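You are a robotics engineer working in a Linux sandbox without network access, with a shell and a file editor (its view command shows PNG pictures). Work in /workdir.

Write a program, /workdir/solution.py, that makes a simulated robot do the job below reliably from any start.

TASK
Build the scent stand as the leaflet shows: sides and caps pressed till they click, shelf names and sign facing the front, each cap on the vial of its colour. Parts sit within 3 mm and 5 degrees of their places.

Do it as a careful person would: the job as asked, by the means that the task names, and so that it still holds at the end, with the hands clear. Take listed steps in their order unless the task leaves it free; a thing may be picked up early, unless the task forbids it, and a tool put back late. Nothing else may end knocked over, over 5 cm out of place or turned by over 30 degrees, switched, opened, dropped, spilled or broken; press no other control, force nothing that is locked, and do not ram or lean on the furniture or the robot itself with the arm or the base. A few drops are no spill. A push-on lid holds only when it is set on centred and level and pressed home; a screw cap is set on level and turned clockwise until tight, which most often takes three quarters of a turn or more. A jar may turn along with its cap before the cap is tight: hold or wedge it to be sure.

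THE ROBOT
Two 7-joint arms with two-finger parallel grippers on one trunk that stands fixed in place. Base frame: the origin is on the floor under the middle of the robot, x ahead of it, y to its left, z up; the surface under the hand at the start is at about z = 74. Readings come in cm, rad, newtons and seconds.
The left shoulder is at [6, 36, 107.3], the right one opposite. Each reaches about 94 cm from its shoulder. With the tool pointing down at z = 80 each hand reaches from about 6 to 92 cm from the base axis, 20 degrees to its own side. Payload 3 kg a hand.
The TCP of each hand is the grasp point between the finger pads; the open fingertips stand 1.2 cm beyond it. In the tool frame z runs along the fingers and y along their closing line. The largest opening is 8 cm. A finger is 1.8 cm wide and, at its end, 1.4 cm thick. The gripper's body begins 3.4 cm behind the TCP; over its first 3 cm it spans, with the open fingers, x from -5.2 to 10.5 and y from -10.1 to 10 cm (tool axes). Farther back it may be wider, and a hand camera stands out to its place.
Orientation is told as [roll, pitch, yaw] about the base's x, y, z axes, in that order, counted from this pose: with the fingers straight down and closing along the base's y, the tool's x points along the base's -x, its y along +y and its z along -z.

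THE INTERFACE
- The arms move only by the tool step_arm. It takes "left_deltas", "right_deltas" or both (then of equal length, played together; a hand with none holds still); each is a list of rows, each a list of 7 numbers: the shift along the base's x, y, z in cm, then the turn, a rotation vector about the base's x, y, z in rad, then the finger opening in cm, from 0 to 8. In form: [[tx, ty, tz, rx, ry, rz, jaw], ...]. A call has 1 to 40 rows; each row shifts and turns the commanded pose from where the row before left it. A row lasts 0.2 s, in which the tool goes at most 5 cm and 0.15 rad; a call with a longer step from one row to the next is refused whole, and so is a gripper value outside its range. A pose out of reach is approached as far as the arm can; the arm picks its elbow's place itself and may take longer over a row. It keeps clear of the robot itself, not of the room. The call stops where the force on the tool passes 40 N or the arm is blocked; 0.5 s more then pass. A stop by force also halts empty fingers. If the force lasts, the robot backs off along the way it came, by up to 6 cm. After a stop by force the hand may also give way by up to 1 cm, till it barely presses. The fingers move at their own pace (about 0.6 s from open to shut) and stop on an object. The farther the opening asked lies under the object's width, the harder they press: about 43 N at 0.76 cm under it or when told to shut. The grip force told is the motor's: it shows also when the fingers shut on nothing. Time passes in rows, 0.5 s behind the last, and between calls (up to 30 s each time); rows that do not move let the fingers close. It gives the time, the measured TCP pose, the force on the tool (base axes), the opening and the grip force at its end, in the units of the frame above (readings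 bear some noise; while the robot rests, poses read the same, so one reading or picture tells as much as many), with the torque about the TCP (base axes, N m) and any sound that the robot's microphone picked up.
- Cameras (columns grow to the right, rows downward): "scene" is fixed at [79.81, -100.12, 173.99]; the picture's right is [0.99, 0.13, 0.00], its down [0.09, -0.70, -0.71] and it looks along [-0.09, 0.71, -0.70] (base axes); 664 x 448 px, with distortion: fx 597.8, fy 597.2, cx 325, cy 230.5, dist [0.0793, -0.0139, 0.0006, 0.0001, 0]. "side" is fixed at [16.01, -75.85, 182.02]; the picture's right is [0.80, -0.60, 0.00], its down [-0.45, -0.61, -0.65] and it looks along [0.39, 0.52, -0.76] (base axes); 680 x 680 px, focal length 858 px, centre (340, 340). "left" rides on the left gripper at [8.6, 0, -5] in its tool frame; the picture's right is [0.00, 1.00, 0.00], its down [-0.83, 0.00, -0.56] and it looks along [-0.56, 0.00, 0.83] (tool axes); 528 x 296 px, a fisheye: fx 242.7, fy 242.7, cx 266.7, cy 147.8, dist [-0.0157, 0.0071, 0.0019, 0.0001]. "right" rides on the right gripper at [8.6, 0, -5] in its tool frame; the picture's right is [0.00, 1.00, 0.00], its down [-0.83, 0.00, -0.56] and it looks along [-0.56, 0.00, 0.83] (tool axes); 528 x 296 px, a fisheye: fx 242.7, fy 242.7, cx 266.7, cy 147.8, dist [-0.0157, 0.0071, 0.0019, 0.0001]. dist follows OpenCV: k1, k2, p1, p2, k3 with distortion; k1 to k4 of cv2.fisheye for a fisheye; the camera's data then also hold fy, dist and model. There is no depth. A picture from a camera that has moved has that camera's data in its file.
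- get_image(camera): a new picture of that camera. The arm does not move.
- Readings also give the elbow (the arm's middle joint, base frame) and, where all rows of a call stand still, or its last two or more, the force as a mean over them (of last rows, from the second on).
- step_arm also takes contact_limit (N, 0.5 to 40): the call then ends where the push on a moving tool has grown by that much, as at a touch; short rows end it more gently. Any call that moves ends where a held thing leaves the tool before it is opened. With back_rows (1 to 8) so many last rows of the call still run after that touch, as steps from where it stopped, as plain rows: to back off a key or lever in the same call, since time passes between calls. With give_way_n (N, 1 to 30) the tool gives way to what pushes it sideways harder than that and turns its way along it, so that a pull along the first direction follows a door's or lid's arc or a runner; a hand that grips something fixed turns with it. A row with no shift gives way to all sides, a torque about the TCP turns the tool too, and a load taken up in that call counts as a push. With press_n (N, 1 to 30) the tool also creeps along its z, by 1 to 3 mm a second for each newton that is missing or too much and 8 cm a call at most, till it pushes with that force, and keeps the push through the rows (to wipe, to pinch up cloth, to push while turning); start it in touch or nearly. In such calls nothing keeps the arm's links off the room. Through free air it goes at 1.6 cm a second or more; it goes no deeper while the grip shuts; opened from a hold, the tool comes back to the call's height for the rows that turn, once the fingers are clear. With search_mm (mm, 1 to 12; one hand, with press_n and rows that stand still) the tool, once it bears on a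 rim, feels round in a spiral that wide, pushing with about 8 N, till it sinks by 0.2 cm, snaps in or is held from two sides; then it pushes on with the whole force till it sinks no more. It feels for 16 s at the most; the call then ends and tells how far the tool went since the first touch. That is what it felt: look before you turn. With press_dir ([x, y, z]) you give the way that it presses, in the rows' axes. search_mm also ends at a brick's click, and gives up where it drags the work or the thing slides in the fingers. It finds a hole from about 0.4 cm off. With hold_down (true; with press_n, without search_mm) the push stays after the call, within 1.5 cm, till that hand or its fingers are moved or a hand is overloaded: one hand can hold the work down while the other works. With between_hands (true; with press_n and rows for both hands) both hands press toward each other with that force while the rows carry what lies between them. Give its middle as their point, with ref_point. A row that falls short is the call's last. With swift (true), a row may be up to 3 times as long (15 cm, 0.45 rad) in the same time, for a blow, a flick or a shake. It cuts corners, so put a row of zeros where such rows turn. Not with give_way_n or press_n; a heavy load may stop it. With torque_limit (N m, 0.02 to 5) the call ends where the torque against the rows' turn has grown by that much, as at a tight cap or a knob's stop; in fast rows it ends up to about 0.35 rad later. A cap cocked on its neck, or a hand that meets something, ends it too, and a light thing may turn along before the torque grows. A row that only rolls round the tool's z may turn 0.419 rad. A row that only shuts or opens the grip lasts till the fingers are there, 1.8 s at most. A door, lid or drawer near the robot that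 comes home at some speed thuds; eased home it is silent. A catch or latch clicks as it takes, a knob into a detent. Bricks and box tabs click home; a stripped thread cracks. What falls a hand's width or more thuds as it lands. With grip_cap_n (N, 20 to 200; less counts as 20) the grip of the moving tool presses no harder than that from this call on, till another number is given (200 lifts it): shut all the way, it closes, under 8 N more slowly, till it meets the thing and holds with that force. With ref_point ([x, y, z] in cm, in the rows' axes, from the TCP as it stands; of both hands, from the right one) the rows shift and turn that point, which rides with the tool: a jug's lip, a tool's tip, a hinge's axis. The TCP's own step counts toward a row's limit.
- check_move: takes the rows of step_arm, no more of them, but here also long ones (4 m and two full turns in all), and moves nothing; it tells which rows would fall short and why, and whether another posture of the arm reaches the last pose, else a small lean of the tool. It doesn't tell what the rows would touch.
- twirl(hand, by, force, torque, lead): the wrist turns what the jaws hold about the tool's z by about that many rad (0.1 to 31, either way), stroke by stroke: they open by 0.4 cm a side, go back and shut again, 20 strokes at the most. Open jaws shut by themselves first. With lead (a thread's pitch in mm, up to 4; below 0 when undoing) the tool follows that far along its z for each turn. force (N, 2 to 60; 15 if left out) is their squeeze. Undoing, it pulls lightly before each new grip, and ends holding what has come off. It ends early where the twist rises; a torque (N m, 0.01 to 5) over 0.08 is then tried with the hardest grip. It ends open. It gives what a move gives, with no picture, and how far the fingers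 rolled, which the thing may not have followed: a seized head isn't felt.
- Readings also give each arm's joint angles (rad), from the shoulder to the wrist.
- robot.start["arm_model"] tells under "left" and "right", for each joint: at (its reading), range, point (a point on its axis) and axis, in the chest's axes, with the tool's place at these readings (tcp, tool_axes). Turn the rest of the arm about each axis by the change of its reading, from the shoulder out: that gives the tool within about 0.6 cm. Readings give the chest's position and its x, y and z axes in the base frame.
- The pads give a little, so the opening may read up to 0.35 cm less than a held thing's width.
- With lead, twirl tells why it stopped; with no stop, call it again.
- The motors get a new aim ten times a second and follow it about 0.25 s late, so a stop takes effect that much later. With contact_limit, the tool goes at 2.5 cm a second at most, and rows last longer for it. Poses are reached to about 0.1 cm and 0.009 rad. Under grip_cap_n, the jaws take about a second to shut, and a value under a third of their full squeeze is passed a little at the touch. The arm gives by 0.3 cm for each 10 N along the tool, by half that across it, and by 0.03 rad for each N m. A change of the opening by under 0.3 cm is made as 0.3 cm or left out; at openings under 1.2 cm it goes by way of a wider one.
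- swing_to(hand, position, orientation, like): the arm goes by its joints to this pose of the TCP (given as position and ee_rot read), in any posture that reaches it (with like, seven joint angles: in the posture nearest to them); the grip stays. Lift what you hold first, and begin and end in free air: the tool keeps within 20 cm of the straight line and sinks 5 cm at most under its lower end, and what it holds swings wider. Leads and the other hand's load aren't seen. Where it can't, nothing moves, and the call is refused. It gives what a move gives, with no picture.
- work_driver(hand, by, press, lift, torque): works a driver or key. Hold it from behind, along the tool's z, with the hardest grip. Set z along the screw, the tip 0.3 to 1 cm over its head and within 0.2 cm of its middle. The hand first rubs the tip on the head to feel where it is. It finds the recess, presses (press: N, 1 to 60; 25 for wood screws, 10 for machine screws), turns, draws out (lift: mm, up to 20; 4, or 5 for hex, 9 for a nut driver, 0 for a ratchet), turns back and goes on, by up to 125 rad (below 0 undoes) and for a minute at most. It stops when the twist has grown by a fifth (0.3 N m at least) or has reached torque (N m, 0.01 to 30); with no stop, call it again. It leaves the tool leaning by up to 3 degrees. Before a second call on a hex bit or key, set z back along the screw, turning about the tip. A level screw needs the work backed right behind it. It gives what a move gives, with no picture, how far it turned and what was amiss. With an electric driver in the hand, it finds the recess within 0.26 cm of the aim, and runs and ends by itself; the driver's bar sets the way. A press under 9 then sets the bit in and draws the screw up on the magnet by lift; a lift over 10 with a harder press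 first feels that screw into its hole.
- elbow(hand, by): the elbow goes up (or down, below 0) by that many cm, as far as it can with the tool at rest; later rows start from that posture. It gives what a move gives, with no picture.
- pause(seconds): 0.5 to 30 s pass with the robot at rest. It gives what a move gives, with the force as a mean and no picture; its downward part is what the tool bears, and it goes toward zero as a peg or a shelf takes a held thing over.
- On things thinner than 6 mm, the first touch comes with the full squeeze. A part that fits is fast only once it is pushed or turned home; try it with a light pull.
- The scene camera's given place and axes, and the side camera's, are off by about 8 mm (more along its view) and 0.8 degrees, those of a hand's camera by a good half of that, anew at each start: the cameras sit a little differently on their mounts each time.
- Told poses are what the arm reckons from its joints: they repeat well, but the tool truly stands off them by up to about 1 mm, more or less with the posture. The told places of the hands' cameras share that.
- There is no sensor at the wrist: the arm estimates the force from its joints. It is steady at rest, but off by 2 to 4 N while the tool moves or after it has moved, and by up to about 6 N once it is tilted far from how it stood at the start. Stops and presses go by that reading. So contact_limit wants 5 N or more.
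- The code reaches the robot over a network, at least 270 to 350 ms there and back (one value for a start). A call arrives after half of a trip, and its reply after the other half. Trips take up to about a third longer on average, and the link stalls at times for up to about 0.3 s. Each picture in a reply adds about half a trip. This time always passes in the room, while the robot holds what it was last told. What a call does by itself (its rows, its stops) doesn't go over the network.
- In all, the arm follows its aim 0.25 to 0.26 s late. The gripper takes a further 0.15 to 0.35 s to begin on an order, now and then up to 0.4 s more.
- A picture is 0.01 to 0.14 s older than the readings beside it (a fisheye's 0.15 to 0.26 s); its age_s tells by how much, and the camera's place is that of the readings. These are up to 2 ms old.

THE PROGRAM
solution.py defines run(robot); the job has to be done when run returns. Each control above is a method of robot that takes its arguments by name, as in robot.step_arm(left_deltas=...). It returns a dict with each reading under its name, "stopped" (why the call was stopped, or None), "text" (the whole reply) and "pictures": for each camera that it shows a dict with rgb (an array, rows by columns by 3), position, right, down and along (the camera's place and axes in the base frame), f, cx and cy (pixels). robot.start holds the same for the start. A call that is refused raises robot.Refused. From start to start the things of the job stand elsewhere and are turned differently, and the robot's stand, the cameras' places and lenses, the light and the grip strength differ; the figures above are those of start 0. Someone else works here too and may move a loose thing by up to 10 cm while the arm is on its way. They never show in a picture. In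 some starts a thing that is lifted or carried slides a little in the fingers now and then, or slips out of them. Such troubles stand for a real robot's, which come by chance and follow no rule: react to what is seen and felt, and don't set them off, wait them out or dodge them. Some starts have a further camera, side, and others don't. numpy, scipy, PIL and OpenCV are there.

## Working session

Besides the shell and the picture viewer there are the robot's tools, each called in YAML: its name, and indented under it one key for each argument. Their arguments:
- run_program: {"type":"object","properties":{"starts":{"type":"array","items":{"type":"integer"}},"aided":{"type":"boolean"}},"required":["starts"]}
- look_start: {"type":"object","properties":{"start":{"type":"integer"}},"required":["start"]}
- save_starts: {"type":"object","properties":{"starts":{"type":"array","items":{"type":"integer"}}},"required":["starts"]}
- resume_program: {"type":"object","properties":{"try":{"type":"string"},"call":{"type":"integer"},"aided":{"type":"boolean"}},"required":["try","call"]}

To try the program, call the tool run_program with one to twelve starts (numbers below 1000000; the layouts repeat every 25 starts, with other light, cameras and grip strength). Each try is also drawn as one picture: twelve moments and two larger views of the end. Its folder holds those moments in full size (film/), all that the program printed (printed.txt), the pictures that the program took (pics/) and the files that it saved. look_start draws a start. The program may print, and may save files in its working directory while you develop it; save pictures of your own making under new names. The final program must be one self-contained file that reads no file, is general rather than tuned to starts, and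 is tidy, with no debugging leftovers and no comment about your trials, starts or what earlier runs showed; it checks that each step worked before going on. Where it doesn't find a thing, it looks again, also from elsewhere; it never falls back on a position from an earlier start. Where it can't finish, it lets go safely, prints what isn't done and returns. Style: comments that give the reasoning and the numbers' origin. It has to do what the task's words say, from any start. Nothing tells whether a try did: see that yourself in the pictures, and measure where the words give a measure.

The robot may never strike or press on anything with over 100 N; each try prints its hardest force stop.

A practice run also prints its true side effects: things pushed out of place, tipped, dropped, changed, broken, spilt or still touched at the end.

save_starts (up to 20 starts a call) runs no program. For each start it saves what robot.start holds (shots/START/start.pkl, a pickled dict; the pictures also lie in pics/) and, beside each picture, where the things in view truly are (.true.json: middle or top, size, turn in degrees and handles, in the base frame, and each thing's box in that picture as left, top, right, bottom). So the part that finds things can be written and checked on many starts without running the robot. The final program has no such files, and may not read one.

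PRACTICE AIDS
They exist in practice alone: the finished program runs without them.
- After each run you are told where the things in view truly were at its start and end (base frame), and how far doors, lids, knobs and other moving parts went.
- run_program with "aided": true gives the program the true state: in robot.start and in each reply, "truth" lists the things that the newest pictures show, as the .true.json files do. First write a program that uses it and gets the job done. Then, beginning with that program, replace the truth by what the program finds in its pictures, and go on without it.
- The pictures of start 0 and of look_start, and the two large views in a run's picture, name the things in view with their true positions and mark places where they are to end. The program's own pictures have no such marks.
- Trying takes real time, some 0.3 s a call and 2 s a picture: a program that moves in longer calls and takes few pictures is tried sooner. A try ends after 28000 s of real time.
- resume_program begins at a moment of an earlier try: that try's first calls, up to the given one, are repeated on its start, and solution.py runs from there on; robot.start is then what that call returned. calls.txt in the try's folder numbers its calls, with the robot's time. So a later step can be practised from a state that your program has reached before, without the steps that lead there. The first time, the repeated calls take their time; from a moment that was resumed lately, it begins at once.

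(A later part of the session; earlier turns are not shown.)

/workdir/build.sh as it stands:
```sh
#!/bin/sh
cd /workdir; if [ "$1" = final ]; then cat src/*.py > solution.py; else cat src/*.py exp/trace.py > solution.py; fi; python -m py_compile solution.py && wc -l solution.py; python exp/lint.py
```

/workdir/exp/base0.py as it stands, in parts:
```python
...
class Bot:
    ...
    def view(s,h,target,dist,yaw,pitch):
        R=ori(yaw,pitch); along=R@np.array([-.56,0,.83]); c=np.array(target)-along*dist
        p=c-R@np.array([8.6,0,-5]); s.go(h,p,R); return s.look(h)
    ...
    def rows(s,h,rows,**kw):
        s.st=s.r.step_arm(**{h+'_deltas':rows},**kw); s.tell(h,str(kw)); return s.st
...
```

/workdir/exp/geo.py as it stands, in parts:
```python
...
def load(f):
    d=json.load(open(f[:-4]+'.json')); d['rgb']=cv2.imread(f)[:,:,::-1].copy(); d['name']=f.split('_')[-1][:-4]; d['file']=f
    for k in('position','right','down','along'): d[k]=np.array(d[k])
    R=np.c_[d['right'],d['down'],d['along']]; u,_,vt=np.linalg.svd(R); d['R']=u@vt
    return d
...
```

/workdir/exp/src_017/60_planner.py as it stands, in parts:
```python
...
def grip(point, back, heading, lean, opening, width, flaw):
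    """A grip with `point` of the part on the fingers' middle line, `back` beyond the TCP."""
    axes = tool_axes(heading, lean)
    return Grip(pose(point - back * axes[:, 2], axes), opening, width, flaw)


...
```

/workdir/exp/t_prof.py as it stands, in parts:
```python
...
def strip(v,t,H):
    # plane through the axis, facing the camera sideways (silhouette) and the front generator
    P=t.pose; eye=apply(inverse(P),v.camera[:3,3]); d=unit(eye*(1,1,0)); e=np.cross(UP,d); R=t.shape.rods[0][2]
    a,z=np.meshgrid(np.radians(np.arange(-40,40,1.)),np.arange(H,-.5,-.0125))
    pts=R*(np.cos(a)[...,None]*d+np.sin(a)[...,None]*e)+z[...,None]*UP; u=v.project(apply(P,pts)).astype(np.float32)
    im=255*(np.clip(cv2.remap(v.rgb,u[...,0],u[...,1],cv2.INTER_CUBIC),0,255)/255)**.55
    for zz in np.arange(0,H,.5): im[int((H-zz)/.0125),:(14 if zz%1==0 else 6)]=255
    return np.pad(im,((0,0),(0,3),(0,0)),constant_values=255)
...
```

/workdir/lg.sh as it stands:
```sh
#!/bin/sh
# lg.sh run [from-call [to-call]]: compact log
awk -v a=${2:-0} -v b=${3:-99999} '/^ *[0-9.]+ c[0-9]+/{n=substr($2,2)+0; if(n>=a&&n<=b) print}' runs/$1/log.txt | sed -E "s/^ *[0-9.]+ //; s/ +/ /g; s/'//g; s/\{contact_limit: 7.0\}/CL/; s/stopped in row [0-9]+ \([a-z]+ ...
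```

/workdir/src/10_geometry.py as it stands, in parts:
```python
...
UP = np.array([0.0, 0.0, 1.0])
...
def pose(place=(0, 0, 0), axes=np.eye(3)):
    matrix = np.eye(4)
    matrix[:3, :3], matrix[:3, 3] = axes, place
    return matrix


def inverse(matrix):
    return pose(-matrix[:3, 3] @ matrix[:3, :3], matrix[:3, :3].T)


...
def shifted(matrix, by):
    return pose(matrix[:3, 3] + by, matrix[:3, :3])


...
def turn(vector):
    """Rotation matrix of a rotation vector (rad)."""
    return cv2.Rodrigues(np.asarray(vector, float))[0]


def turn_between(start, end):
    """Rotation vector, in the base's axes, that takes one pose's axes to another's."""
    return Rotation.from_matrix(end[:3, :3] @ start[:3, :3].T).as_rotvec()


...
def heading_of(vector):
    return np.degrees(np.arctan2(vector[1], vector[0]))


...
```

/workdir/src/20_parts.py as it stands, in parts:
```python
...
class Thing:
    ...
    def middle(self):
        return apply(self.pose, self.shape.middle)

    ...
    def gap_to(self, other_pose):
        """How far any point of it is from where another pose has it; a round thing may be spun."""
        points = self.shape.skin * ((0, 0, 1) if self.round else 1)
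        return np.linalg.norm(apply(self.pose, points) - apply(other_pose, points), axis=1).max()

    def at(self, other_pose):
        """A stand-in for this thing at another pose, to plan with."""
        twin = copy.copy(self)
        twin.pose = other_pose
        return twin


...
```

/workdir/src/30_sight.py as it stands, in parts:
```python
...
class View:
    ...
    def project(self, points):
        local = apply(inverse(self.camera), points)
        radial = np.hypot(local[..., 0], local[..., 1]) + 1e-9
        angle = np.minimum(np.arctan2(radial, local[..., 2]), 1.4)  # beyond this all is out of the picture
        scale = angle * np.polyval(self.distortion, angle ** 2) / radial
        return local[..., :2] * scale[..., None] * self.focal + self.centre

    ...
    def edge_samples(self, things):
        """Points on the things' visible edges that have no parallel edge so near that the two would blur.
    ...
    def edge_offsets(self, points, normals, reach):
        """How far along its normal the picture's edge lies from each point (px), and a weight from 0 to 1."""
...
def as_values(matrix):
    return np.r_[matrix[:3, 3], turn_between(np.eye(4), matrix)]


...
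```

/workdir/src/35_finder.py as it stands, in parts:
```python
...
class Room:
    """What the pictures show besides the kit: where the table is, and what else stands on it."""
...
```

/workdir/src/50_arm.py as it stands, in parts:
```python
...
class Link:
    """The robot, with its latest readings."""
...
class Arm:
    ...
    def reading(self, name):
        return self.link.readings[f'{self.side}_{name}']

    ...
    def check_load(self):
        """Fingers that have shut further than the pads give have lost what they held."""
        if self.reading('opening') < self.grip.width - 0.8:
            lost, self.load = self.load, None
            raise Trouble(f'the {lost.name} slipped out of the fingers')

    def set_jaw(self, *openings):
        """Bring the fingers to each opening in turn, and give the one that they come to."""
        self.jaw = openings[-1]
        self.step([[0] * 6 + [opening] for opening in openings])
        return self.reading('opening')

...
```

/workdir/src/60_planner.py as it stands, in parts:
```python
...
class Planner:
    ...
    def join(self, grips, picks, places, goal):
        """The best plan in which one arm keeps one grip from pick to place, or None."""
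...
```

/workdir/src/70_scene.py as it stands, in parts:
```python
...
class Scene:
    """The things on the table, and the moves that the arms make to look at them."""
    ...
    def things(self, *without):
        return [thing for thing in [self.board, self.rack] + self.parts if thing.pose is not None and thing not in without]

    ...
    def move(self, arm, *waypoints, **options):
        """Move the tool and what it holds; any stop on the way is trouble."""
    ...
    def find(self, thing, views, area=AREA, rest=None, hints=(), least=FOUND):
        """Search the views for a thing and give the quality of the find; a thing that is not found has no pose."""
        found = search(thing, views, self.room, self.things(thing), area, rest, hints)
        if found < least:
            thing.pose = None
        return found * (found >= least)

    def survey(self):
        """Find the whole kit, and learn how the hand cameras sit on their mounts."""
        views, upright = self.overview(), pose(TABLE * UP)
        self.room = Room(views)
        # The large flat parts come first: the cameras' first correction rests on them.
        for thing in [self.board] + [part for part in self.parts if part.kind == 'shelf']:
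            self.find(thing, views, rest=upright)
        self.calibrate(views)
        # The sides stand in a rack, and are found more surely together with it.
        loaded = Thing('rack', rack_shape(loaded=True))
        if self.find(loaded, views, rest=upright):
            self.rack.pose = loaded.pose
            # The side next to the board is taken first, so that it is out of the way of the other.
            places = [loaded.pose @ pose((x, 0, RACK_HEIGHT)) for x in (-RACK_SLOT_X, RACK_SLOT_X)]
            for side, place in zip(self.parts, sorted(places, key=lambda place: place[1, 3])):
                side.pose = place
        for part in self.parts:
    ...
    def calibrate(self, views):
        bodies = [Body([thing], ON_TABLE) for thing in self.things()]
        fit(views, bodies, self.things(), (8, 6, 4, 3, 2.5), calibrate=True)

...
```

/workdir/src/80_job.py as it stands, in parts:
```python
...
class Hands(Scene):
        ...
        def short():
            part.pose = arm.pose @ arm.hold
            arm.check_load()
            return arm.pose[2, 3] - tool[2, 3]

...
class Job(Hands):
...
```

```bash
cd /workdir && python - <<'E'
f='src/70_scene.py'; s=open(f).read()
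old=s[s.index("        # The large flat parts come first"):s.index("        # The sides stand in a rack")]
new='''        # The large flat parts come first: the cameras' first correction rests on them.  Those that are
        # not sure yet are searched for again with the corrected cameras.
        planks = [self.board] + [part for part in self.parts if part.kind == 'shelf']
        unsure = [thing for thing in planks if self.find(thing, views, rest=upright) < self.SURE]
        self.calibrate(views)
        for thing in unsure:
            self.find(thing, views, rest=upright)
'''
s=s.replace(old,new); open(f,'w').write(s)
E
cat > exp/trace.py <<'E'


# ======================= development tracing (not part of the final program) =======================
import pickle, time, traceback, re, os
_log=open('log.txt','w',buffering=1); _S={'job':None,'n':0,'calls':0,'troubles':[]}
_FAULTS=eval(open('/workdir/faults.txt').read()) if os.path.exists('/workdir/faults.txt') else {}
def _say(*a):
    t=_S["job"].link.readings.get("t",0) if _S["job"] else 0
    print('%6.1f c%d'%(t,_S['calls']),*a,file=_log)
def _f(x,n=2): return '['+' '.join('%.*f'%(n,v) for v in np.ravel(x))+']'
def _hl(T): return 'h%.0f l%.0f'%(heading_of(np.cross(T[:3,1],UP)),np.degrees(np.arcsin(np.clip(-T[2,0],-1,1))))
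_call=Link.call
def _tcall(self,control,**a):
    _S['calls']+=1; side='left' if 'left_deltas' in a or a.get('hand')=='left' else 'right'
    try: r=_call(self,control,**a)
    except Trouble as e: _say('    REFUSED',control,str(e)[:200]); raise
    opts={k:v for k,v in a.items() if 'deltas' not in k and k not in('press_dir','position','orientation','like')}; heard=re.findall(r'heard:[^\n]*',r['text']); rows=np.array(a.get(side+'_deltas',[[0]*7]))
    q=r[side+'_joint angles']; odd=abs(q[4])>1.9 or q[5]<-0.1 or 'short' in r['text']
    _S.setdefault('joints',[]).append((_S['calls'],side,r[side+'_position'],r[side+'_ee_rot'],q,r[side+'_elbow']))
    if opts or r['stopped'] or heard or odd or not rows[:,:6].any():
        _say('    ',side[0],opts or '',_f(r[side+'_position']),'F',_f(r[side+'_contact_force'],1),'open',r[side+'_opening'],(r['stopped'] or '').replace('the force on the tool','F').split(';')[0][:110],*heard,*re.findall(r'went since[^\n]*',r['text']),*(['Q'+_f(q)]+re.findall(r'[^\n]*short[^\n]*',r['text']))*odd)
    return r
Link.call=_tcall
def _overlay(v,things,scale=2):
    im=cv2.resize(v.rgb*(0.6+0.4*v.usable[...,None]).astype(np.float32),None,fx=scale,fy=scale,interpolation=cv2.INTER_CUBIC)
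    P,N,I=v.edge_samples(things)
    if len(P):
        off,w=v.edge_offsets(P,N,2.5)
        for u,o,ww in zip((v.project(P)+.5)*scale-.5,off,w): cv2.circle(im,(int(round(u[0])),int(round(u[1]))),1,(0,255,0) if abs(o)<1 and ww>.1 else (255,0,255),-1)
    return np.ascontiguousarray(np.clip(im,0,255).astype(np.uint8)[:,:,::-1])
_look=Scene.look
def _tlook(self,arm):
    _S['calls']+=1; robot=self.link.robot
    class Spy:
        def get_image(s,**k): r=robot.get_image(**k); _S['truth']=r.get('truth'); return r
    self.link.robot=Spy()
    try: v=_look(self,arm)
    finally: self.link.robot=robot
    v.number=_S['calls']
    _S.setdefault('looks',{})[v.number]=dict(side=arm.side,tool=v.tool,aim=arm.aim,opening=arm.reading('opening'),mount=arm.told_mount@arm.mount,poses={t.name:t.pose.copy() for t in self.things()},mounted=[t.name for t in self.stand],load=arm.load and arm.load.name,hold=arm.hold,truth=_S['truth'])
    return v
Scene.look=_tlook
_fit=fit
def fit(views,bodies,things,reaches,calibrate=False):
    _fit(views,bodies,things,reaches,calibrate)
    if not calibrate and views and not _S.get('quiet'):
        v=views[-1]; _say('   fit',v.number,*['%s%s %s %s s%.2f/%.2f n%d'%(b.things[0].name,'+'*(len(b.things)>1),_f(b.moved[:3]),_f(np.degrees(b.moved[3:]),1),b.support,b.weakest,b.samples) for b in bodies])
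        cv2.imwrite('fit%03d.jpg'%v.number,_overlay(v,things),[1,88])
def _quietly(f,*a,**k):
    was=_S.get('quiet'); _S['quiet']=True
    try: return f(*a,**k)
    finally: _S['quiet']=was
_search=search
def search(thing,views,*a,**k):
    q=_quietly(_search,thing,views,*a,**k)
    if q<.5 or _S['job'].planner: _say('  search',thing.name,'%.2f'%q,thing.pose is not None and _f(thing.middle,1)+' up'+_f(thing.pose[2,:3],1),'views',[v.number for v in views][-6:])
    return q
_quality=quality
def quality(thing,*a):
    P=thing.pose; q=_quietly(_quality,thing,*a)
    if not _S.get('quiet'): _S.setdefault('checks',[]).append('%s %.2f/%.2f'%(thing.name,q,thing.gap_to(P)))
    return q
_hp=held_pose
def held_pose(thing,view,things):
    P0=thing.pose; P,s=_quietly(_hp,thing,view,things)
    M=inverse(view.tool)@P@inverse(P0)@view.tool
    _say('   held',view.number,thing.name,_f(M[:3,3]),_f(np.degrees(turn_between(np.eye(4),M)),1),'s%.2f'%s)
    cv2.imwrite('held%03d.jpg'%view.number,_overlay(view,[t for t in things if t is not thing]+[thing.at(P)]),[1,88])
    return P,s
_mc=mark_evidence
def mark_evidence(thing,*a):
    r=_mc(thing,*a); _S.setdefault('mc',{}).setdefault(thing.name,[]).append('%.1f'%r); return r
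def _wrap(cls,name):
    f=getattr(cls,name)
    def g(self,*a,**k):
        d=[x.name if isinstance(x,Thing) else '%s %.2f %s > %s grip%s%s'%(x.arm.side,x.score,_hl(x.pick),_hl(x.place),_f(x.grip.tool[:3,3],1),_f(x.goal[:3,3],0)) if isinstance(x,Plan) else '' for x in a]
        _say(name,*d); mc=_S['mc']={}
        try: return f(self,*a,**k)
        except Trouble as e:
            if not getattr(e,'said',0): e.said=1; _say('!!',name,e); _S['troubles'].append('c%d %s: %s'%(_S['calls'],name,str(e)[-50:]))
            raise
        finally:
            if _S.get('checks'): _say('  checks',', '.join(_S.pop('checks')))
            if mc and name in('survey','seek'): _say('  marks',mc)
            if name=='survey': _say([_f(as_values(a.mount),3) for a in self.arms]); _say({t.name:_f(t.middle[:2],1)+'%.0f'%heading_of(t.pose[:3,0]) for t in self.things()})
    setattr(cls,name,g)
for _n in 'survey take set_down insert seek push_home hand_over review recover put_away clear_around leave'.split(): _wrap(Job,_n)
_fly=Scene.fly
def _tfly(self,arm,goal):
    fault=arm.load and _FAULTS.get(_S['key'],{}).pop(arm.load.name,None)
    if fault:  # practice only: let the part fall, to try the recovery
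        how=pose(arm.aim[:3,3]+fault[:3],arm.aim[:3,:3]@turn(fault[3:])); self.move(arm,shifted(arm.aim,fault[2]*UP),how); _say('  FAULT',arm.load.name)
        arm.set_jaw(arm.grip.width+1.5); arm.set_jaw(0); arm.check_load()
    return _fly(self,arm,goal)
Scene.fly=_tfly
def _state(j): return dict(things=[(t.pose,t.mounted,t.pushes) for t in [j.board,j.rack]+j.parts],room=vars(j.room),arms=[(a.mount,a.aim,a.jaw,a.strained) for a in j.arms],start=_S['start'],calls=_S['calls'])
_advance=Job.advance
def _tadvance(self,*a):
    if not any(self.loads): pickle.dump(_state(self),open('ck%03d.pkl'%_S['calls'],'wb'))
    return _advance(self,*a)
Job.advance=_tadvance
_init=Job.__init__
class _Proxy:
    def __init__(s,robot,start): s._r=robot; s.start=start
    def __getattr__(s,k): return getattr(s._r,k)
def _tinit(self,robot):
    _S['job']=None; ck=None
    if 'arm_model' not in robot.start or robot.start['t']>0: ck=pickle.load(open(open('/workdir/resume.txt').read().strip(),'rb'))
    _S['start']=ck['start'] if ck else {**robot.start,'pictures':{k:{a:b for a,b in p.items() if a!='rgb'} for k,p in robot.start['pictures'].items()}}
    _S['key']=round(_S['start']['left_position'][0],1); _say('key',_S['key'])
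    _init(self,_Proxy(robot,_S['start']) if ck else robot); _S['job']=self
    if ck:
        _S['calls']=ck['calls']; self.room=Room.__new__(Room); vars(self.room).update(ck['room']); self.planner=Planner(self.arms,self.room); self.prepare=lambda:None
        self.link.readings=robot.start if 'left_position' in robot.start else robot.pause(seconds=0.5)
        for t,st in zip([self.board,self.rack]+self.parts,ck['things']): t.pose,t.mounted,t.pushes=st
        for a,st in zip(self.arms,ck['arms']): a.mount,a.aim,a.jaw,a.strained=st
Job.__init__=_tinit
_run=run
def run(robot):
    t0=time.time()
    try: _run(robot)
    except Exception: _say(traceback.format_exc()); print(traceback.format_exc().strip().split('\n')[-1][-80:])
    finally:
        j=_S['job']; pickle.dump(dict(looks=_S.get('looks'),joints=_S.get('joints'),clutter=j.room and j.room.clutter,inland=j.room and j.room.inland),open('looks.pkl','wb'))
        _say('real %.0f s'%(time.time()-t0),'mounted',sum(p.mounted for p in j.parts),_S['troubles'])
E
./build.sh; (python -m exp.t_survey 3 4 5 > /tmp/a.txt &  python -m exp.t_survey 6 7 8 > /tmp/b.txt; wait); cat /tmp/a.txt /tmp/b.txt
```

```text
2148 solution.py
UNDEFINED {'gumbel', 'default_rng', 'uniform', 'choice'}
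long lines [450, 839, 1148, 1346, 1385, 1965]
3 minq red vial 0.44 maxerr yellow vial 0.15 missing [] 74s
4 minq brown shelf 0.60 maxerr rack 0.07 missing [] 80s
5 minq red vial 0.56 maxerr yellow vial 0.10 missing [] 70s
6 minq orange vial 0.55 maxerr orange cap 0.13 missing [] 77s
7 minq red vial 0.49 maxerr blue cap 0.14 missing [] 75s
8 minq purple vial 0.42 maxerr cream shelf 0.09 missing [] 79s
```

run_program:
  starts: [1,3,8,9]

```text
start 1: the program ran to its end; ended at 1185 s after 436 calls; force stops 0; side effects: none; picture: runs/019_start1/film.png
truly, at the start (base frame, cm): stand board middle [70.0, -8.7, 74.9], turned -88.0 degrees; brown shelf middle [69.0, 18.7, 74.9], turned 4.0 degrees; orange vial middle [87.6, -35.9, 76.9], turned -21.0 degrees; blue vial middle [74.1, -27.8, 76.9], turned 8.0 degrees; pink shelf middle [87.3, -8.7, 74.9], turned -89.0 degrees; red vial middle [72.8, -41.1, 76.9], turned -14.0 degrees; purple vial middle [84.7, -45.0, 76.9], turned 16.0 degrees; cream shelf middle [78.9, 8.5, 74.9], turned -9.0 degrees; yellow vial middle [79.6, -38.8, 76.9], turned -11.0 degrees; green vial middle [85.7, -29.8, 76.9], turned 120.0 degrees; name board middle [72.0, -23.0, 76.1], turned -180.0 degrees; stepped side middle [78.4, 32.8, 82.5], turned -81.0 degrees; stepped side middle [79.4, 26.9, 82.5], turned -81.0 degrees; orange cap middle [51.8, -30.8, 74.9], turned -102.0 degrees; blue cap middle [56.3, -40.8, 74.9], turned -44.0 degrees; red cap middle [75.0, -33.2, 74.9], turned -61.0 degrees
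truly, at the end (base frame, cm): stand board middle [70.0, -8.7, 74.9], turned -88.0 degrees; brown shelf middle [63.9, -8.9, 78.5], turned -88.0 degrees; orange vial middle [63.8, -5.0, 81.3], turned -8.0 degrees; blue vial middle [64.0, -13.0, 81.3], turned -89.0 degrees; pink shelf middle [69.0, -8.6, 81.5], turned -88.0 degrees; red vial middle [68.9, -4.6, 84.3], turned 50.0 degrees; purple vial middle [69.1, -12.6, 84.3], turned 34.0 degrees; cream shelf middle [74.2, -8.5, 84.5], turned -88.0 degrees; yellow vial middle [74.1, -4.5, 87.3], turned 60.0 degrees; green vial middle [47.6, -7.5, 76.9], turned 91.0 degrees; name board middle [77.7, -8.3, 91.4], turned -88.0 degrees; stepped side middle [70.4, -17.1, 82.7], turned -88.0 degrees; stepped side middle [69.6, -0.2, 82.7], turned -88.0 degrees; orange cap middle [51.8, -30.8, 74.9], turned -102.0 degrees; blue cap middle [56.3, -40.8, 74.9], turned -44.0 degrees; red cap middle [75.0, -33.2, 74.9], turned -61.0 degrees
Not finished: the blue vial is not to be found.  Not in place: orange vial, blue vial, red vial, purple vial, yellow vial, green vial, orange cap, blue cap, red cap, purple cap, yellow cap, green cap.

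start 3: the program ran to its end; ended at 1512 s after 558 calls; force stops 0; side effects: none; picture: runs/019_start3/film.png
truly, at the start (base frame, cm): stand board middle [71.0, -3.0, 74.9], turned -90.0 degrees; brown shelf middle [65.3, 21.0, 74.9], turned 5.0 degrees; orange vial middle [85.9, -27.3, 76.9], turned 62.0 degrees; blue vial middle [74.2, -23.7, 76.9], turned -35.0 degrees; pink shelf middle [85.0, -2.3, 74.9], turned -89.0 degrees; red vial middle [73.2, -37.0, 76.9], turned 157.0 degrees; purple vial middle [81.1, -40.4, 76.9], turned 18.0 degrees; cream shelf middle [74.9, 12.9, 74.9], turned 0.0 degrees; yellow vial middle [82.3, -32.5, 76.9], turned 5.0 degrees; green vial middle [73.5, -30.4, 76.9], turned -14.0 degrees; name board middle [75.4, -18.0, 76.1], turned 174.0 degrees; stepped side middle [73.7, 38.4, 82.5], turned -116.0 degrees; stepped side middle [71.1, 33.0, 82.5], turned -116.0 degrees; orange cap middle [53.3, -25.3, 74.9], turned -71.0 degrees; blue cap middle [62.3, -30.6, 74.9], turned -66.0 degrees; red cap middle [56.2, -14.2, 74.9], turned -109.0 degrees
truly, at the end (base frame, cm): stand board middle [71.0, -3.0, 74.9], turned -90.0 degrees; brown shelf middle [65.0, -3.1, 78.5], turned -90.0 degrees; orange vial middle [65.0, 1.0, 81.3], turned 12.0 degrees; blue vial middle [65.0, -7.1, 81.3], turned -113.0 degrees; pink shelf middle [70.2, -3.1, 81.5], turned -90.0 degrees; red vial middle [70.2, 0.9, 84.3], turned -145.0 degrees; purple vial middle [70.2, -7.1, 84.3], turned 52.0 degrees; cream shelf middle [75.4, -3.0, 84.5], turned -90.0 degrees; yellow vial middle [75.5, 0.9, 87.3], turned 57.0 degrees; green vial middle [75.5, -7.0, 87.3], turned -152.0 degrees; name board middle [78.9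, -3.0, 91.4], turned -90.0 degrees; stepped side middle [71.0, -11.5, 82.7], turned -90.0 degrees; stepped side middle [71.0, 5.5, 82.7], turned -89.0 degrees; orange cap middle [65.0, 1.0, 83.8], turned -45.0 degrees; blue cap middle [65.0, -7.1, 83.8], turned -38.0 degrees; red cap middle [70.2, 0.9, 86.8], turned -124.0 degrees
Not finished: the orange vial is not to be found.  Not in place: orange vial, blue vial, red vial, purple vial, yellow vial, green vial.

start 8: the program ran to its end; ended at 1517 s after 566 calls; force stops 0; side effects: none; picture: runs/019_start8/film.png
truly, at the start (base frame, cm): stand board middle [69.3, -2.6, 74.9], turned -86.0 degrees; brown shelf middle [77.6, 20.0, 74.9], turned -2.0 degrees; orange vial middle [86.2, -25.9, 76.9], turned -148.0 degrees; blue vial middle [72.2, -24.6, 76.9], turned -1.0 degrees; pink shelf middle [85.2, -3.2, 74.9], turned -91.0 degrees; red vial middle [74.4, -41.1, 76.9], turned -35.0 degrees; purple vial middle [76.2, -35.4, 76.9], turned -20.0 degrees; cream shelf middle [72.0, 13.3, 74.9], turned 0.0 degrees; yellow vial middle [76.1, -30.3, 76.9], turned -3.0 degrees; green vial middle [80.0, -24.5, 76.9], turned -10.0 degrees; name board middle [73.7, -18.3, 76.1], turned 172.0 degrees; stepped side middle [63.6, 38.3, 82.5], turned -73.0 degrees; stepped side middle [65.4, 32.6, 82.5], turned -73.0 degrees; orange cap middle [58.2, -30.2, 74.9], turned -101.0 degrees; blue cap middle [51.9, -30.6, 74.9], turned 18.0 degrees; red cap middle [54.5, -21.1, 74.9], turned -106.0 degrees
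truly, at the end (base frame, cm): stand board middle [69.3, -2.6, 74.9], turned -86.0 degrees; brown shelf middle [63.3, -3.0, 78.5], turned -86.0 degrees; orange vial middle [63.1, 1.0, 81.3], turned 144.0 degrees; blue vial middle [63.7, -6.9, 81.3], turned -47.0 degrees; pink shelf middle [68.5, -2.6, 81.5], turned -86.0 degrees; red vial middle [68.3, 1.3, 84.3], turned 23.0 degrees; purple vial middle [68.9, -6.6, 84.3], turned 40.0 degrees; cream shelf middle [73.7, -2.3, 84.5], turned -86.0 degrees; yellow vial middle [73.5, 1.6, 87.3], turned -86.0 degrees; green vial middle [74.1, -6.3, 87.3], turned -72.0 degrees; name board middle [77.1, -2.1, 91.4], turned -86.0 degrees; stepped side middle [70.0, -11.1, 82.7], turned -86.0 degrees; stepped side middle [68.7, 5.9, 82.7], turned -86.0 degrees; orange cap middle [63.1, 1.0, 83.8], turned -119.0 degrees; blue cap middle [63.7, -6.9, 83.8], turned 159.0 degrees; red cap middle [68.3, 1.3, 86.8], turned -30.0 degrees
Not finished: the orange vial is not to be found.  Not in place: orange vial, blue vial, red vial, purple vial, yellow vial, green vial.

start 9: the program ran to its end; ended at 1189 s after 466 calls; force stops 0; side effects: none; picture: runs/019_start9/film.png
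truly, at the start (base frame, cm): stand board middle [61.8, -2.2, 74.9], turned -93.0 degrees; brown shelf middle [64.2, 22.6, 74.9], turned 11.0 degrees; orange vial middle [79.6, -31.0, 76.9], turned 16.0 degrees; blue vial middle [63.4, -23.4, 76.9], turned 2.0 degrees; pink shelf middle [77.5, -2.3, 74.9], turned -96.0 degrees; red vial middle [62.9, -36.5, 76.9], turned -7.0 degrees; purple vial middle [76.1, -24.6, 76.9], turned 154.0 degrees; cream shelf middle [58.8, 13.4, 74.9], turned -1.0 degrees; yellow vial middle [63.7, -30.9, 76.9], turned 10.0 degrees; green vial middle [69.5, -26.5, 76.9], turned 61.0 degrees; name board middle [62.0, -18.0, 76.1], turned 180.0 degrees; stepped side middle [69.5, 38.4, 82.5], turned -88.0 degrees; stepped side middle [69.6, 32.4, 82.5], turned -88.0 degrees; orange cap middle [43.8, -29.1, 74.9], turned -174.0 degrees; blue cap middle [69.8, -39.2, 74.9], turned -124.0 degrees; red cap middle [47.3, -12.6, 74.9], turned -78.0 degrees
truly, at the end (base frame, cm): stand board middle [62.8, -2.3, 74.9], turned -92.0 degrees; brown shelf middle [56.8, -2.1, 78.5], turned -92.0 degrees; orange vial middle [57.0, 1.9, 81.3], turned -94.0 degrees; blue vial middle [56.6, -6.2, 81.3], turned -83.0 degrees; pink shelf middle [62.0, -2.3, 81.5], turned -92.0 degrees; red vial middle [62.2, 1.8, 84.3], turned -155.0 degrees; purple vial middle [61.9, -6.3, 84.3], turned 142.0 degrees; cream shelf middle [67.2, -2.6, 84.5], turned -92.0 degrees; yellow vial middle [67.3, 1.5, 87.3], turned -86.0 degrees; green vial middle [67.1, -6.6, 87.3], turned -37.0 degrees; name board middle [70.6, -2.7, 91.4], turned -92.0 degrees; stepped side middle [62.4, -10.8, 82.7], turned -92.0 degrees; stepped side middle [63.2, 6.2, 82.7],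 turned -92.0 degrees; orange cap middle [57.0, 1.9, 83.8], turned 42.0 degrees; blue cap middle [56.6, -6.2, 83.8], turned -133.0 degrees; red cap middle [62.2, 1.8, 86.8], turned -116.0 degrees
Not finished: the robot refused a move (it found no way there; nothing moved).  Not in place: orange vial, blue vial, red vial, purple vial, yellow vial, green vial.
```

```bash
cd /workdir; for s in 1 3 8 9; do echo == $s; grep -E "!!|checks|search|real|REFUSED|marks" runs/019_start$s/log.txt | sed -E 's/^ *[0-9.]+ //' | cut -c1-330 | head -${N:-14}; done
```

```text
== 1
c22   search purple vial 0.43 [84.5 -45.0 76.9] up[0.0 -0.0 1.0] views [11, 14, 16, 18, 20, 22]
c36   marks {'board': ['19.2', '-11.9'], 'brown shelf': ['-0.4', '3.7'], 'pink shelf': ['6.5', '0.0'], 'cream shelf': ['7.5', '-0.3'], 'sign': ['5.4', '-0.5']}
c253 !! take the green vial slipped out of the fingers
c264   search green vial 0.00 [70.9 -50.7 91.5] up[0.9 0.2 -0.4] views [258, 260, 262, 264]
c285   search green vial 0.59 [39.3 -54.9 75.5] up[-0.9 0.5 -0.0] views [274, 277, 279, 281, 283, 285]
c292   search green vial 0.76 [40.8 -54.5 75.5] up[0.2 1.0 -0.0] views [283, 285, 288, 290, 292]
c292   checks red cap 0.91/0.12
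c313   search green vial 0.76 [47.5 -7.5 76.9] up[0.0 0.0 1.0] views [307, 309, 311, 313]
c313   checks brown shelf 0.78/0.19, pink shelf 0.91/0.10, orange vial 0.00/0.27, blue vial 0.00/0.20, red vial 0.00/0.16, green cap 0.88/0.07
c313   search orange vial 0.10 [61.7 -5.4 83.0] up[0.5 -0.7 -0.5] views [307, 309, 311, 313]
c334   search orange vial 0.25 [38.1 49.8 91.3] up[0.2 -0.7 -0.6] views [323, 326, 328, 330, 332, 334]
c340   search orange vial 0.01 [38.3 50.0 91.2] up[0.2 -0.7 -0.7] views [332, 334, 336, 338, 340]
c340 !! seek the orange vial is not to be found
c351   search orange vial 0.25 [34.9 44.4 85.5] up[0.9 -0.5 0.0] views [345, 347, 349, 351]
== 3
c22   search red vial 0.46 [73.1 -37.0 76.9] up[-0.0 -0.0 1.0] views [11, 14, 16, 18, 20, 22]
c36   marks {'board': ['-7.3', '21.0'], 'brown shelf': ['4.5', '-0.4'], 'pink shelf': ['7.4', '0.0'], 'cream shelf': ['4.5', '-0.4'], 'sign': ['-0.6', '3.6']}
c324      r {'press_n': 10, 'search_mm': 4} [69.92 -7.07 87.58] F [3.4 -0.5 6.4] open 2.62  went since the first touch: [-0.27, -0.13, 0.03]
c372   search orange vial 0.19 [65.5 0.5 81.6] up[-0.1 0.7 0.6] views [363, 366, 369, 372]
c379   search orange vial 0.11 [65.6 0.4 80.8] up[0.0 1.0 -0.2] views [369, 372, 374, 376, 379]
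c400   search orange vial 0.18 [103.5 10.6 91.4] up[1.0 0.0 0.1] views [389, 392, 394, 396, 398, 400]
c400   search orange vial 0.09 [103.3 10.8 91.1] up[1.0 0.0 0.1] views [392, 394, 396, 398, 400]
c400 !! seek the orange vial is not to be found
c400   checks brown shelf 0.74/0.17, pink shelf 0.78/0.15, cream shelf 0.47/0.11, sign 0.69/0.09, orange vial 0.00/0.15, blue vial 0.00/0.44, red vial 0.00/0.31, purple vial 0.00/1.24, yellow vial 0.00/0.12, green vial 0.00/0.55
c413   search orange vial 0.18 [94.0 -18.7 76.0] up[-0.9 0.1 -0.4] views [405, 407, 410, 413]
c419   search orange vial 0.09 [93.6 -18.8 76.3] up[-0.9 -0.1 0.4] views [410, 413, 415, 417, 419]
c440   search orange vial 0.22 [65.3 0.4 81.2] up[0.1 0.8 -0.6] views [429, 432, 434, 436, 438, 440]
c447   search orange vial 0.15 [65.4 0.6 81.2] up[0.2 0.8 -0.5] views [438, 440, 443, 445, 447]
c447 !! seek the orange vial is not to be found
== 8
c22   search cream shelf 0.46 [71.9 13.0 74.9] up[-0.0 -0.0 1.0] views [11, 14, 16, 18, 20, 22]
c22   search purple vial 0.48 [76.2 -35.3 76.9] up[-0.0 0.0 1.0] views [11, 14, 16, 18, 20, 22]
c36   marks {'board': ['21.0', '-6.9'], 'brown shelf': ['4.9', '-0.3'], 'pink shelf': ['5.8', '0.0'], 'cream shelf': ['5.7', '-0.4'], 'sign': ['8.6', '-0.6']}
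c155 !! take the cream shelf slipped out of the fingers
c167   search cream shelf 0.75 [39.8 2.5 74.9] up[-0.0 0.0 1.0] views [160, 163, 165, 167]
c169   checks sign 0.81/0.26, purple cap 0.85/0.18
c169   marks {'cream shelf': ['0.0', '-1.0', '0.0', '-1.1', '1.7', '-1.0', '-1.7', '-1.1']}
c398   search orange vial 0.14 [63.0 1.3 80.6] up[-0.1 0.8 -0.5] views [390, 392, 395, 398]
c419   search orange vial 0.10 [36.8 52.9 91.1] up[0.5 -0.6 -0.6] views [408, 411, 413, 415, 417, 419]
c419 !! seek the orange vial is not to be found
c419   checks brown shelf 0.78/0.21, pink shelf 0.83/0.11, cream shelf 0.50/0.08, sign 0.65/0.16, orange vial 0.00/0.31, blue vial 0.00/0.45, red vial 0.00/0.52, purple vial 0.00/0.31, yellow vial 0.00/0.27, green vial 0.00/0.23
c431   search orange vial 0.23 [63.2 0.4 80.4] up[-0.1 -0.9 -0.3] views [424, 426, 429, 431]
c438   search orange vial 0.06 [63.3 0.5 80.8] up[-0.1 1.0 0.2] views [429, 431, 434, 436, 438]
c460   search orange vial 0.17 [104.0 9.3 90.2] up[0.9 0.0 -0.4] views [449, 452, 454, 456, 458, 460]
== 9
c36   marks {'board': ['20.6', '-15.6'], 'brown shelf': ['5.1', '-0.4'], 'pink shelf': ['6.9', '0.0'], 'cream shelf': ['6.2', '-0.6'], 'sign': ['6.2', '-0.7']}
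c129 !! take the cream shelf slipped out of the fingers
c143   search cream shelf 0.73 [58.8 12.7 74.9] up[0.0 -0.0 1.0] views [134, 137, 140, 143]
c152   checks brown shelf 0.65/0.16, pink shelf 0.93/0.09
c152   marks {'cream shelf': ['0.0', '0.0', '0.0', '-0.3', '0.3', '0.0', '-0.5', '-0.3', '0.3', '-1.7', '-0.5', '-2.0', '1.4', '-1.7', '-0.5', '-2.0']}
c415   search orange vial 0.21 [57.4 1.4 80.6] up[-0.1 -1.0 0.2] views [408, 410, 412, 415]
c422   search orange vial 0.16 [57.3 1.5 81.1] up[-0.1 -0.9 0.3] views [412, 415, 418, 420, 422]
c443   search orange vial 0.24 [91.7 17.5 91.0] up[0.8 0.4 -0.4] views [432, 435, 437, 439, 441, 443]
c449   search orange vial 0.12 [98.4 12.5 84.2] up[0.0 0.0 -1.0] views [441, 443, 445, 447, 449]
c449 !! seek the orange vial is not to be found
c449   checks brown shelf 0.75/0.13, pink shelf 0.83/0.08, cream shelf 0.35/0.05, sign 0.78/0.09, orange vial 0.00/0.22, blue vial 0.00/0.08, red vial 0.00/0.47, purple vial 0.00/0.36, yellow vial 0.00/0.15, green vial 0.00/0.27
c461   search orange vial 0.20 [25.0 -25.4 92.7] up[0.7 -0.7 0.1] views [454, 456, 458, 461]
c462 !! seek the left arm fell short
c462   checks brown shelf 0.62/0.26, pink shelf 0.63/0.18, cream shelf 0.41/0.18, sign 0.73/0.13
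```

```bash
cd /workdir && W=150 ./lg.sh 019_start9 37 200
```

```text
c39 fit 39 pink shelf [.10 .01 .05] [.1 -.1 -.2] s.71/.67 n285
c41 r CL [77.31 -2.28 76.39] F [1.2 -.3 .9] open 6.6 
c42 r [77.26 -2.25 76.44] F [1.0 .2 1.3] open 5.37 
c43 set_down right 1.00 h-6 l20 > h180 l20 grip[0 -.3 2.4][38 -2 74]
c45 held 45 pink shelf [0 0 .00] [0 .0 0] s.76
c47 r CL [37.83 -2.47 76.40] F [-.2 .7 -.2] open 5.37 TOUCH
c48 r [37.79 -2.52 76.41] F [-.7 0 .0] open 6.56 
c50 fit 50 pink shelf [-.21 -.18 -.05] [0 -.1 .1] s.76/.52 n285
c50 take left side left 1.00 h2 l0 > h-3 l-0 grip[0 7.8 12.4][62 6 76]
c53 fit 53 left side [.02 .06 -.01] [0 0 -.1] s.85/.63 n73
c55 l CL [77.39 32.60 88.07] F [.4 .3 .1] open 2.52 
c56 l [77.39 32.62 88.09] F [.4 .3 0] open 1.19 
c57 insert left 1.00 h2 l0 > h-3 l-0 grip[0 7.8 12.4][62 6 76]
c59 held 59 left side [0 .00 0] [0 .0 0] s.87
c59 fit 59 board [.11 -.04 -.07] [0 .0 -.2] s.99/.96 n151
c61 l CL [70.15 5.76 88.28] F [-1.0 .8 2.8] open 1.19 
c62 l {P8, gw2} [70.16 5.74 88.28] F [-2.6 1.8 8.6] open 1.19 
c63 l {P30, gw2} [70.18 5.79 88.27] F [-2.8 1.8 28.1] open 1.19 
c64 l [70.21 5.76 88.25] F [-.6 .6 -1.0] open 2.52 
c65 l relax [70.22 5.78 88.37] F [-.4 1.5 -1.0] open 2.52 
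c67 fit 67 board+ [-.02 .07 .10] [0 .1 -.1] s.87/.85 n217
c67 fit 67 left side [.09 .04 .14] [-.4 .9 -.3] s.89/.70 n70
c67 push_home left side
c70 fit 70 left side [-.05 -.08 -.08] [0 0 0] s.96/.95 n114
c72 r CL [61.43 6.25 83.12] F [0 -.5 2.0] open 0 TOUCH
c73 r {P30, gw2} [61.41 6.30 82.98] F [.7 -2.4 29.5] open 0 heard: snap
c74 r relax [61.44 6.29 83.09] F [.1 -1.0 -1.2] open 0 
c75 take right side left .73 h2 l30 > h-3 l30 grip[0 2.7 6.8][61 -11 76]
c78 fit 78 right side [-.08 0 -.01] [0 0 .0] s.81/.74 n80
c80 l CL [72.08 38.54 82.36] F [-1.2 -1.2 -.1] open 2.52 Q[-.07 .64 -.01 2.09 -.28 -.11 .23]
c81 l [72.07 38.51 82.38] F [-1.3 -1.3 0] open 1.19 Q[-.07 .64 -.01 2.09 -.28 -.11 .23]
c82 insert left .73 h2 l30 > h-3 l30 grip[0 2.7 6.8][61 -11 76]
c85 held 85 right side [0 0 0] [0 0 .0] s.65
c85 fit 85 board+ [0 .03 -.07] [0 0 .2] s.88/.85 n213
c87 l CL [64.05 -10.82 83.44] F [-.9 .2 -2.0] open 1.19 TOUCH
c88 l {P8, gw2} [64.12 -10.79 82.67] F [-1.3 .8 8.2] open 1.19 
c89 l {P30, gw2} [63.96 -10.83 82.59] F [.3 -1.7 28.6] open 1.19 heard: snap
c90 l [63.96 -10.82 82.58] F [-1.3 -.4 -.4] open 2.52 
c91 l relax [63.98 -10.82 82.70] F [-.3 -.2 -.6] open 2.52 
c93 fit 93 board+ [-.05 -.04 .04] [-.2 0 .1] s.88/.90 n312
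c93 fit 93 right side [-.02 -.02 0] [0 -.7 .4] s.75/.56 n79
c93 take brown shelf left 1.00 h11 l-5 > h-93 l-5 grip[0 .0 1.4][56 -2 78]
c95 fit 95 brown shelf [.04 -.06 .01] [0 -.1 0] s.89/.85 n204
c97 l CL [64.17 22.51 75.42] F [-.2 -.3 1.1] open 6.09 
c98 l [64.15 22.51 75.43] F [-.2 0 1.0] open 4.79 
c99 insert left 1.00 h11 l-5 > h-93 l-5 grip[0 .0 1.4][56 -2 78]
c101 held 101 brown shelf [0 0 0] [0 0 0] s.65
c101 fit 101 board+ [.08 -.08 0] [.1 0 -.2] s.95/.91 n167
c103 l CL [55.80 -1.91 79.09] F [-1.0 3.6 .4] open 4.79 
c104 l {P8, gw2} [55.79 -1.92 79.05] F [-.6 3.0 7.7] open 4.79 
c105 l [55.78 -1.93 79.05] F [.6 .6 -.7] open 6.09 
c106 l relax [55.80 -1.89 79.15] F [-.1 .4 0] open 6.09 
c108 fit 108 board+ [-.06 .02 0] [.1 0 .2] s.86/.84 n339
c108 fit 108 brown shelf [-.05 0 .15] [.7 -.3 .1] s.76/.63 n159
c108 take pink shelf left 1.00 h-180 l8 > h-3 l8 grip[0 -.1 2.3][61 -2 81]
c110 fit 110 pink shelf [.04 .02 .01] [0 -.1 0] s.80/.75 n285
c112 l CL [37.46 -2.63 76.13] F [.3 .6 .6] open 6.6 
c113 l [37.44 -2.63 76.14] F [0 .7 .3] open 5.34 
c114 insert left 1.00 h-180 l8 > h-3 l8 grip[0 -.1 2.3][61 -2 81]
c116 held 116 pink shelf [0 0 .00] [0 .0 0] s.68
c116 fit 116 board+ [-.01 .04 -.01] [0 -.1 0] s.76/.67 n423
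c118 l CL [60.83 -2.14 82.78] F [-.6 .6 2.4] open 5.34 
c119 l {P8, gw2} [60.88 -2.17 82.77] F [-1.8 -.3 5.1] open 5.34 
c120 l [60.88 -2.15 82.76] F [-.3 -.9 -1.1] open 6.53 
c121 l relax [60.84 -2.16 82.84] F [-1.0 .2 -1.6] open 6.53 
c123 fit 123 board+ [.03 -.04 -.10] [0 -.1 .2] s.71/.70 n649
c123 fit 123 pink shelf [.02 -.07 -.12] [.1 -1.1 .5] s.67/.62 n253
c123 take cream shelf left 1.00 h89 l-20 > h-0 l-20 grip[0 .3 2.4][38 -5 74]
c125 fit 125 cream shelf [-.03 -.04 .01] [0 -.1 -.1] s.88/.80 n256
c127 l CL [58.79 13.63 76.36] F [-.1 -.5 1.1] open 6.53 
c128 l [58.77 13.63 76.38] F [0 -.5 1.1] open 5.37 
c129 l [58.77 13.62 78.88] F [.6 .7 -.7] open 4.39 stopped in row 4 (left hand): the held thing left the tool
c129 !! take the cream shelf slipped out of the fingers
c129 recover
c130 r relax [28.02 -58.05 112.02] F [.3 0 .6] open 0 
c132 l relax [27.96 57.96 112.08] F [.8 .5 -1.2] open 0 
c132 review 
c143 fit 143 board+ [-.04 .07 .08] [0 .1 -.2] s.87/.87 n2118
c143 seek cream shelf 
c143 search cream shelf .73 [58.8 12.7 74.9] up[0 0 1.0] views [134, 137, 140, 143]
c152 checks brown shelf .65/.16, pink shelf .93/.09
c152 marks {cream shelf: [.0, .0, .0, -.3, .3, .0, -.5, -.3, .3, -1.7, -.5, -2.0, 1.4, -1.7, -.5, -2.0]}
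c152 take cream shelf left 1.00 h84 l-20 > h-0 l-20 grip[0 .3 2.4][38 0 74]
c155 fit 155 cream shelf [-.06 .10 .02] [0 -.1 0] s.90/.87 n230
c157 l CL [58.76 13.07 76.46] F [.6 1.2 .4] open 6.53 
c158 l [58.74 13.07 76.46] F [.7 1.3 .3] open 5.34 
c159 set_down left 1.00 h84 l-20 > h-0 l-20 grip[0 .3 2.4][38 0 74]
c161 held 161 cream shelf [0 0 0] [0 0 0] s.87
c163 l CL [37.83 0 76.46] F [1.0 .5 -.2] open 5.34 TOUCH
c164 l [37.83 0 76.45] F [.4 .3 .6] open 6.53 
c166 fit 166 cream shelf [.05 .03 -.01] [0 -.1 -.1] s.90/.86 n258
c166 take cream shelf right 1.00 h90 l-10 > h87 l-10 grip[-.1 0 1.6][66 -2 84]
c169 fit 169 cream shelf [-.08 -.02 -.01] [.1 0 0] s.93/.84 n203
c171 r CL [37.42 .15 75.66] F [.5 -.7 1.5] open 6.09 
c172 r [37.43 .14 75.68] F [.6 -.7 1.4] open 4.79 
c173 insert right 1.00 h90 l-10 > h87 l-10 grip[-.1 0 1.6][66 -2 84]
c175 held 175 cream shelf [0 .00 0] [0 0 0] s.72
c175 fit 175 board+ [.12 -.07 -.10] [0 -.1 -.1] s.93/.89 n180
c177 r CL [66.17 -2.34 85.30] F [-.3 -1.3 2.6] open 4.79 
c178 r {P8, gw2} [66.16 -2.34 85.29] F [2.2 -.4 5.9] open 4.79 
c179 r [66.16 -2.34 85.29] F [.8 -1.0 .9] open 6.09 
c180 r relax [66.16 -2.34 85.40] F [.7 -.5 .4] open 6.09 
c182 fit 182 board+ [-.08 .07 .05] [0 -.2 .2] s.79/.60 n594
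c182 fit 182 cream shelf [-.09 .06 .06] [.5 -.6 -.2] s.89/.81 n191
c182 take sign left .60 h180 l-15 > h-90 l-15 grip[6.0 0 3.6][40 2 74]
c185 fit 185 sign [-.09 -.07 0] [0 .0 .1] s1.00/1.00 n45
c187 l CL [55.91 -18.04 77.62] F [-.5 .5 .5] open 3.13 
c188 l [55.91 -18.03 77.62] F [-.3 .5 .5] open 1.8 
c189 set_down left .60 h180 l-15 > h-90 l-15 grip[6.0 0 3.6][40 2 74]
c191 held 191 sign [0 .00 0] [0 0 0] s1.00
c193 l CL [40.03 -3.61 77.62] F [-.4 -.2 -.2] open 1.8 TOUCH
c194 l [40.05 -3.51 77.62] F [-1.0 -.6 -.2] open 3.09 
c196 fit 196 sign [.07 .04 .04] [0 .0 .2] s1.00/1.00 n78
c196 take sign right 1.00 h90 l-10 > h87 l-10 grip[0 .0 2.4][70 -3 89]
c199 fit 199 sign [-.09 0 .04] [0 0 0] s.98/.98 n92
```

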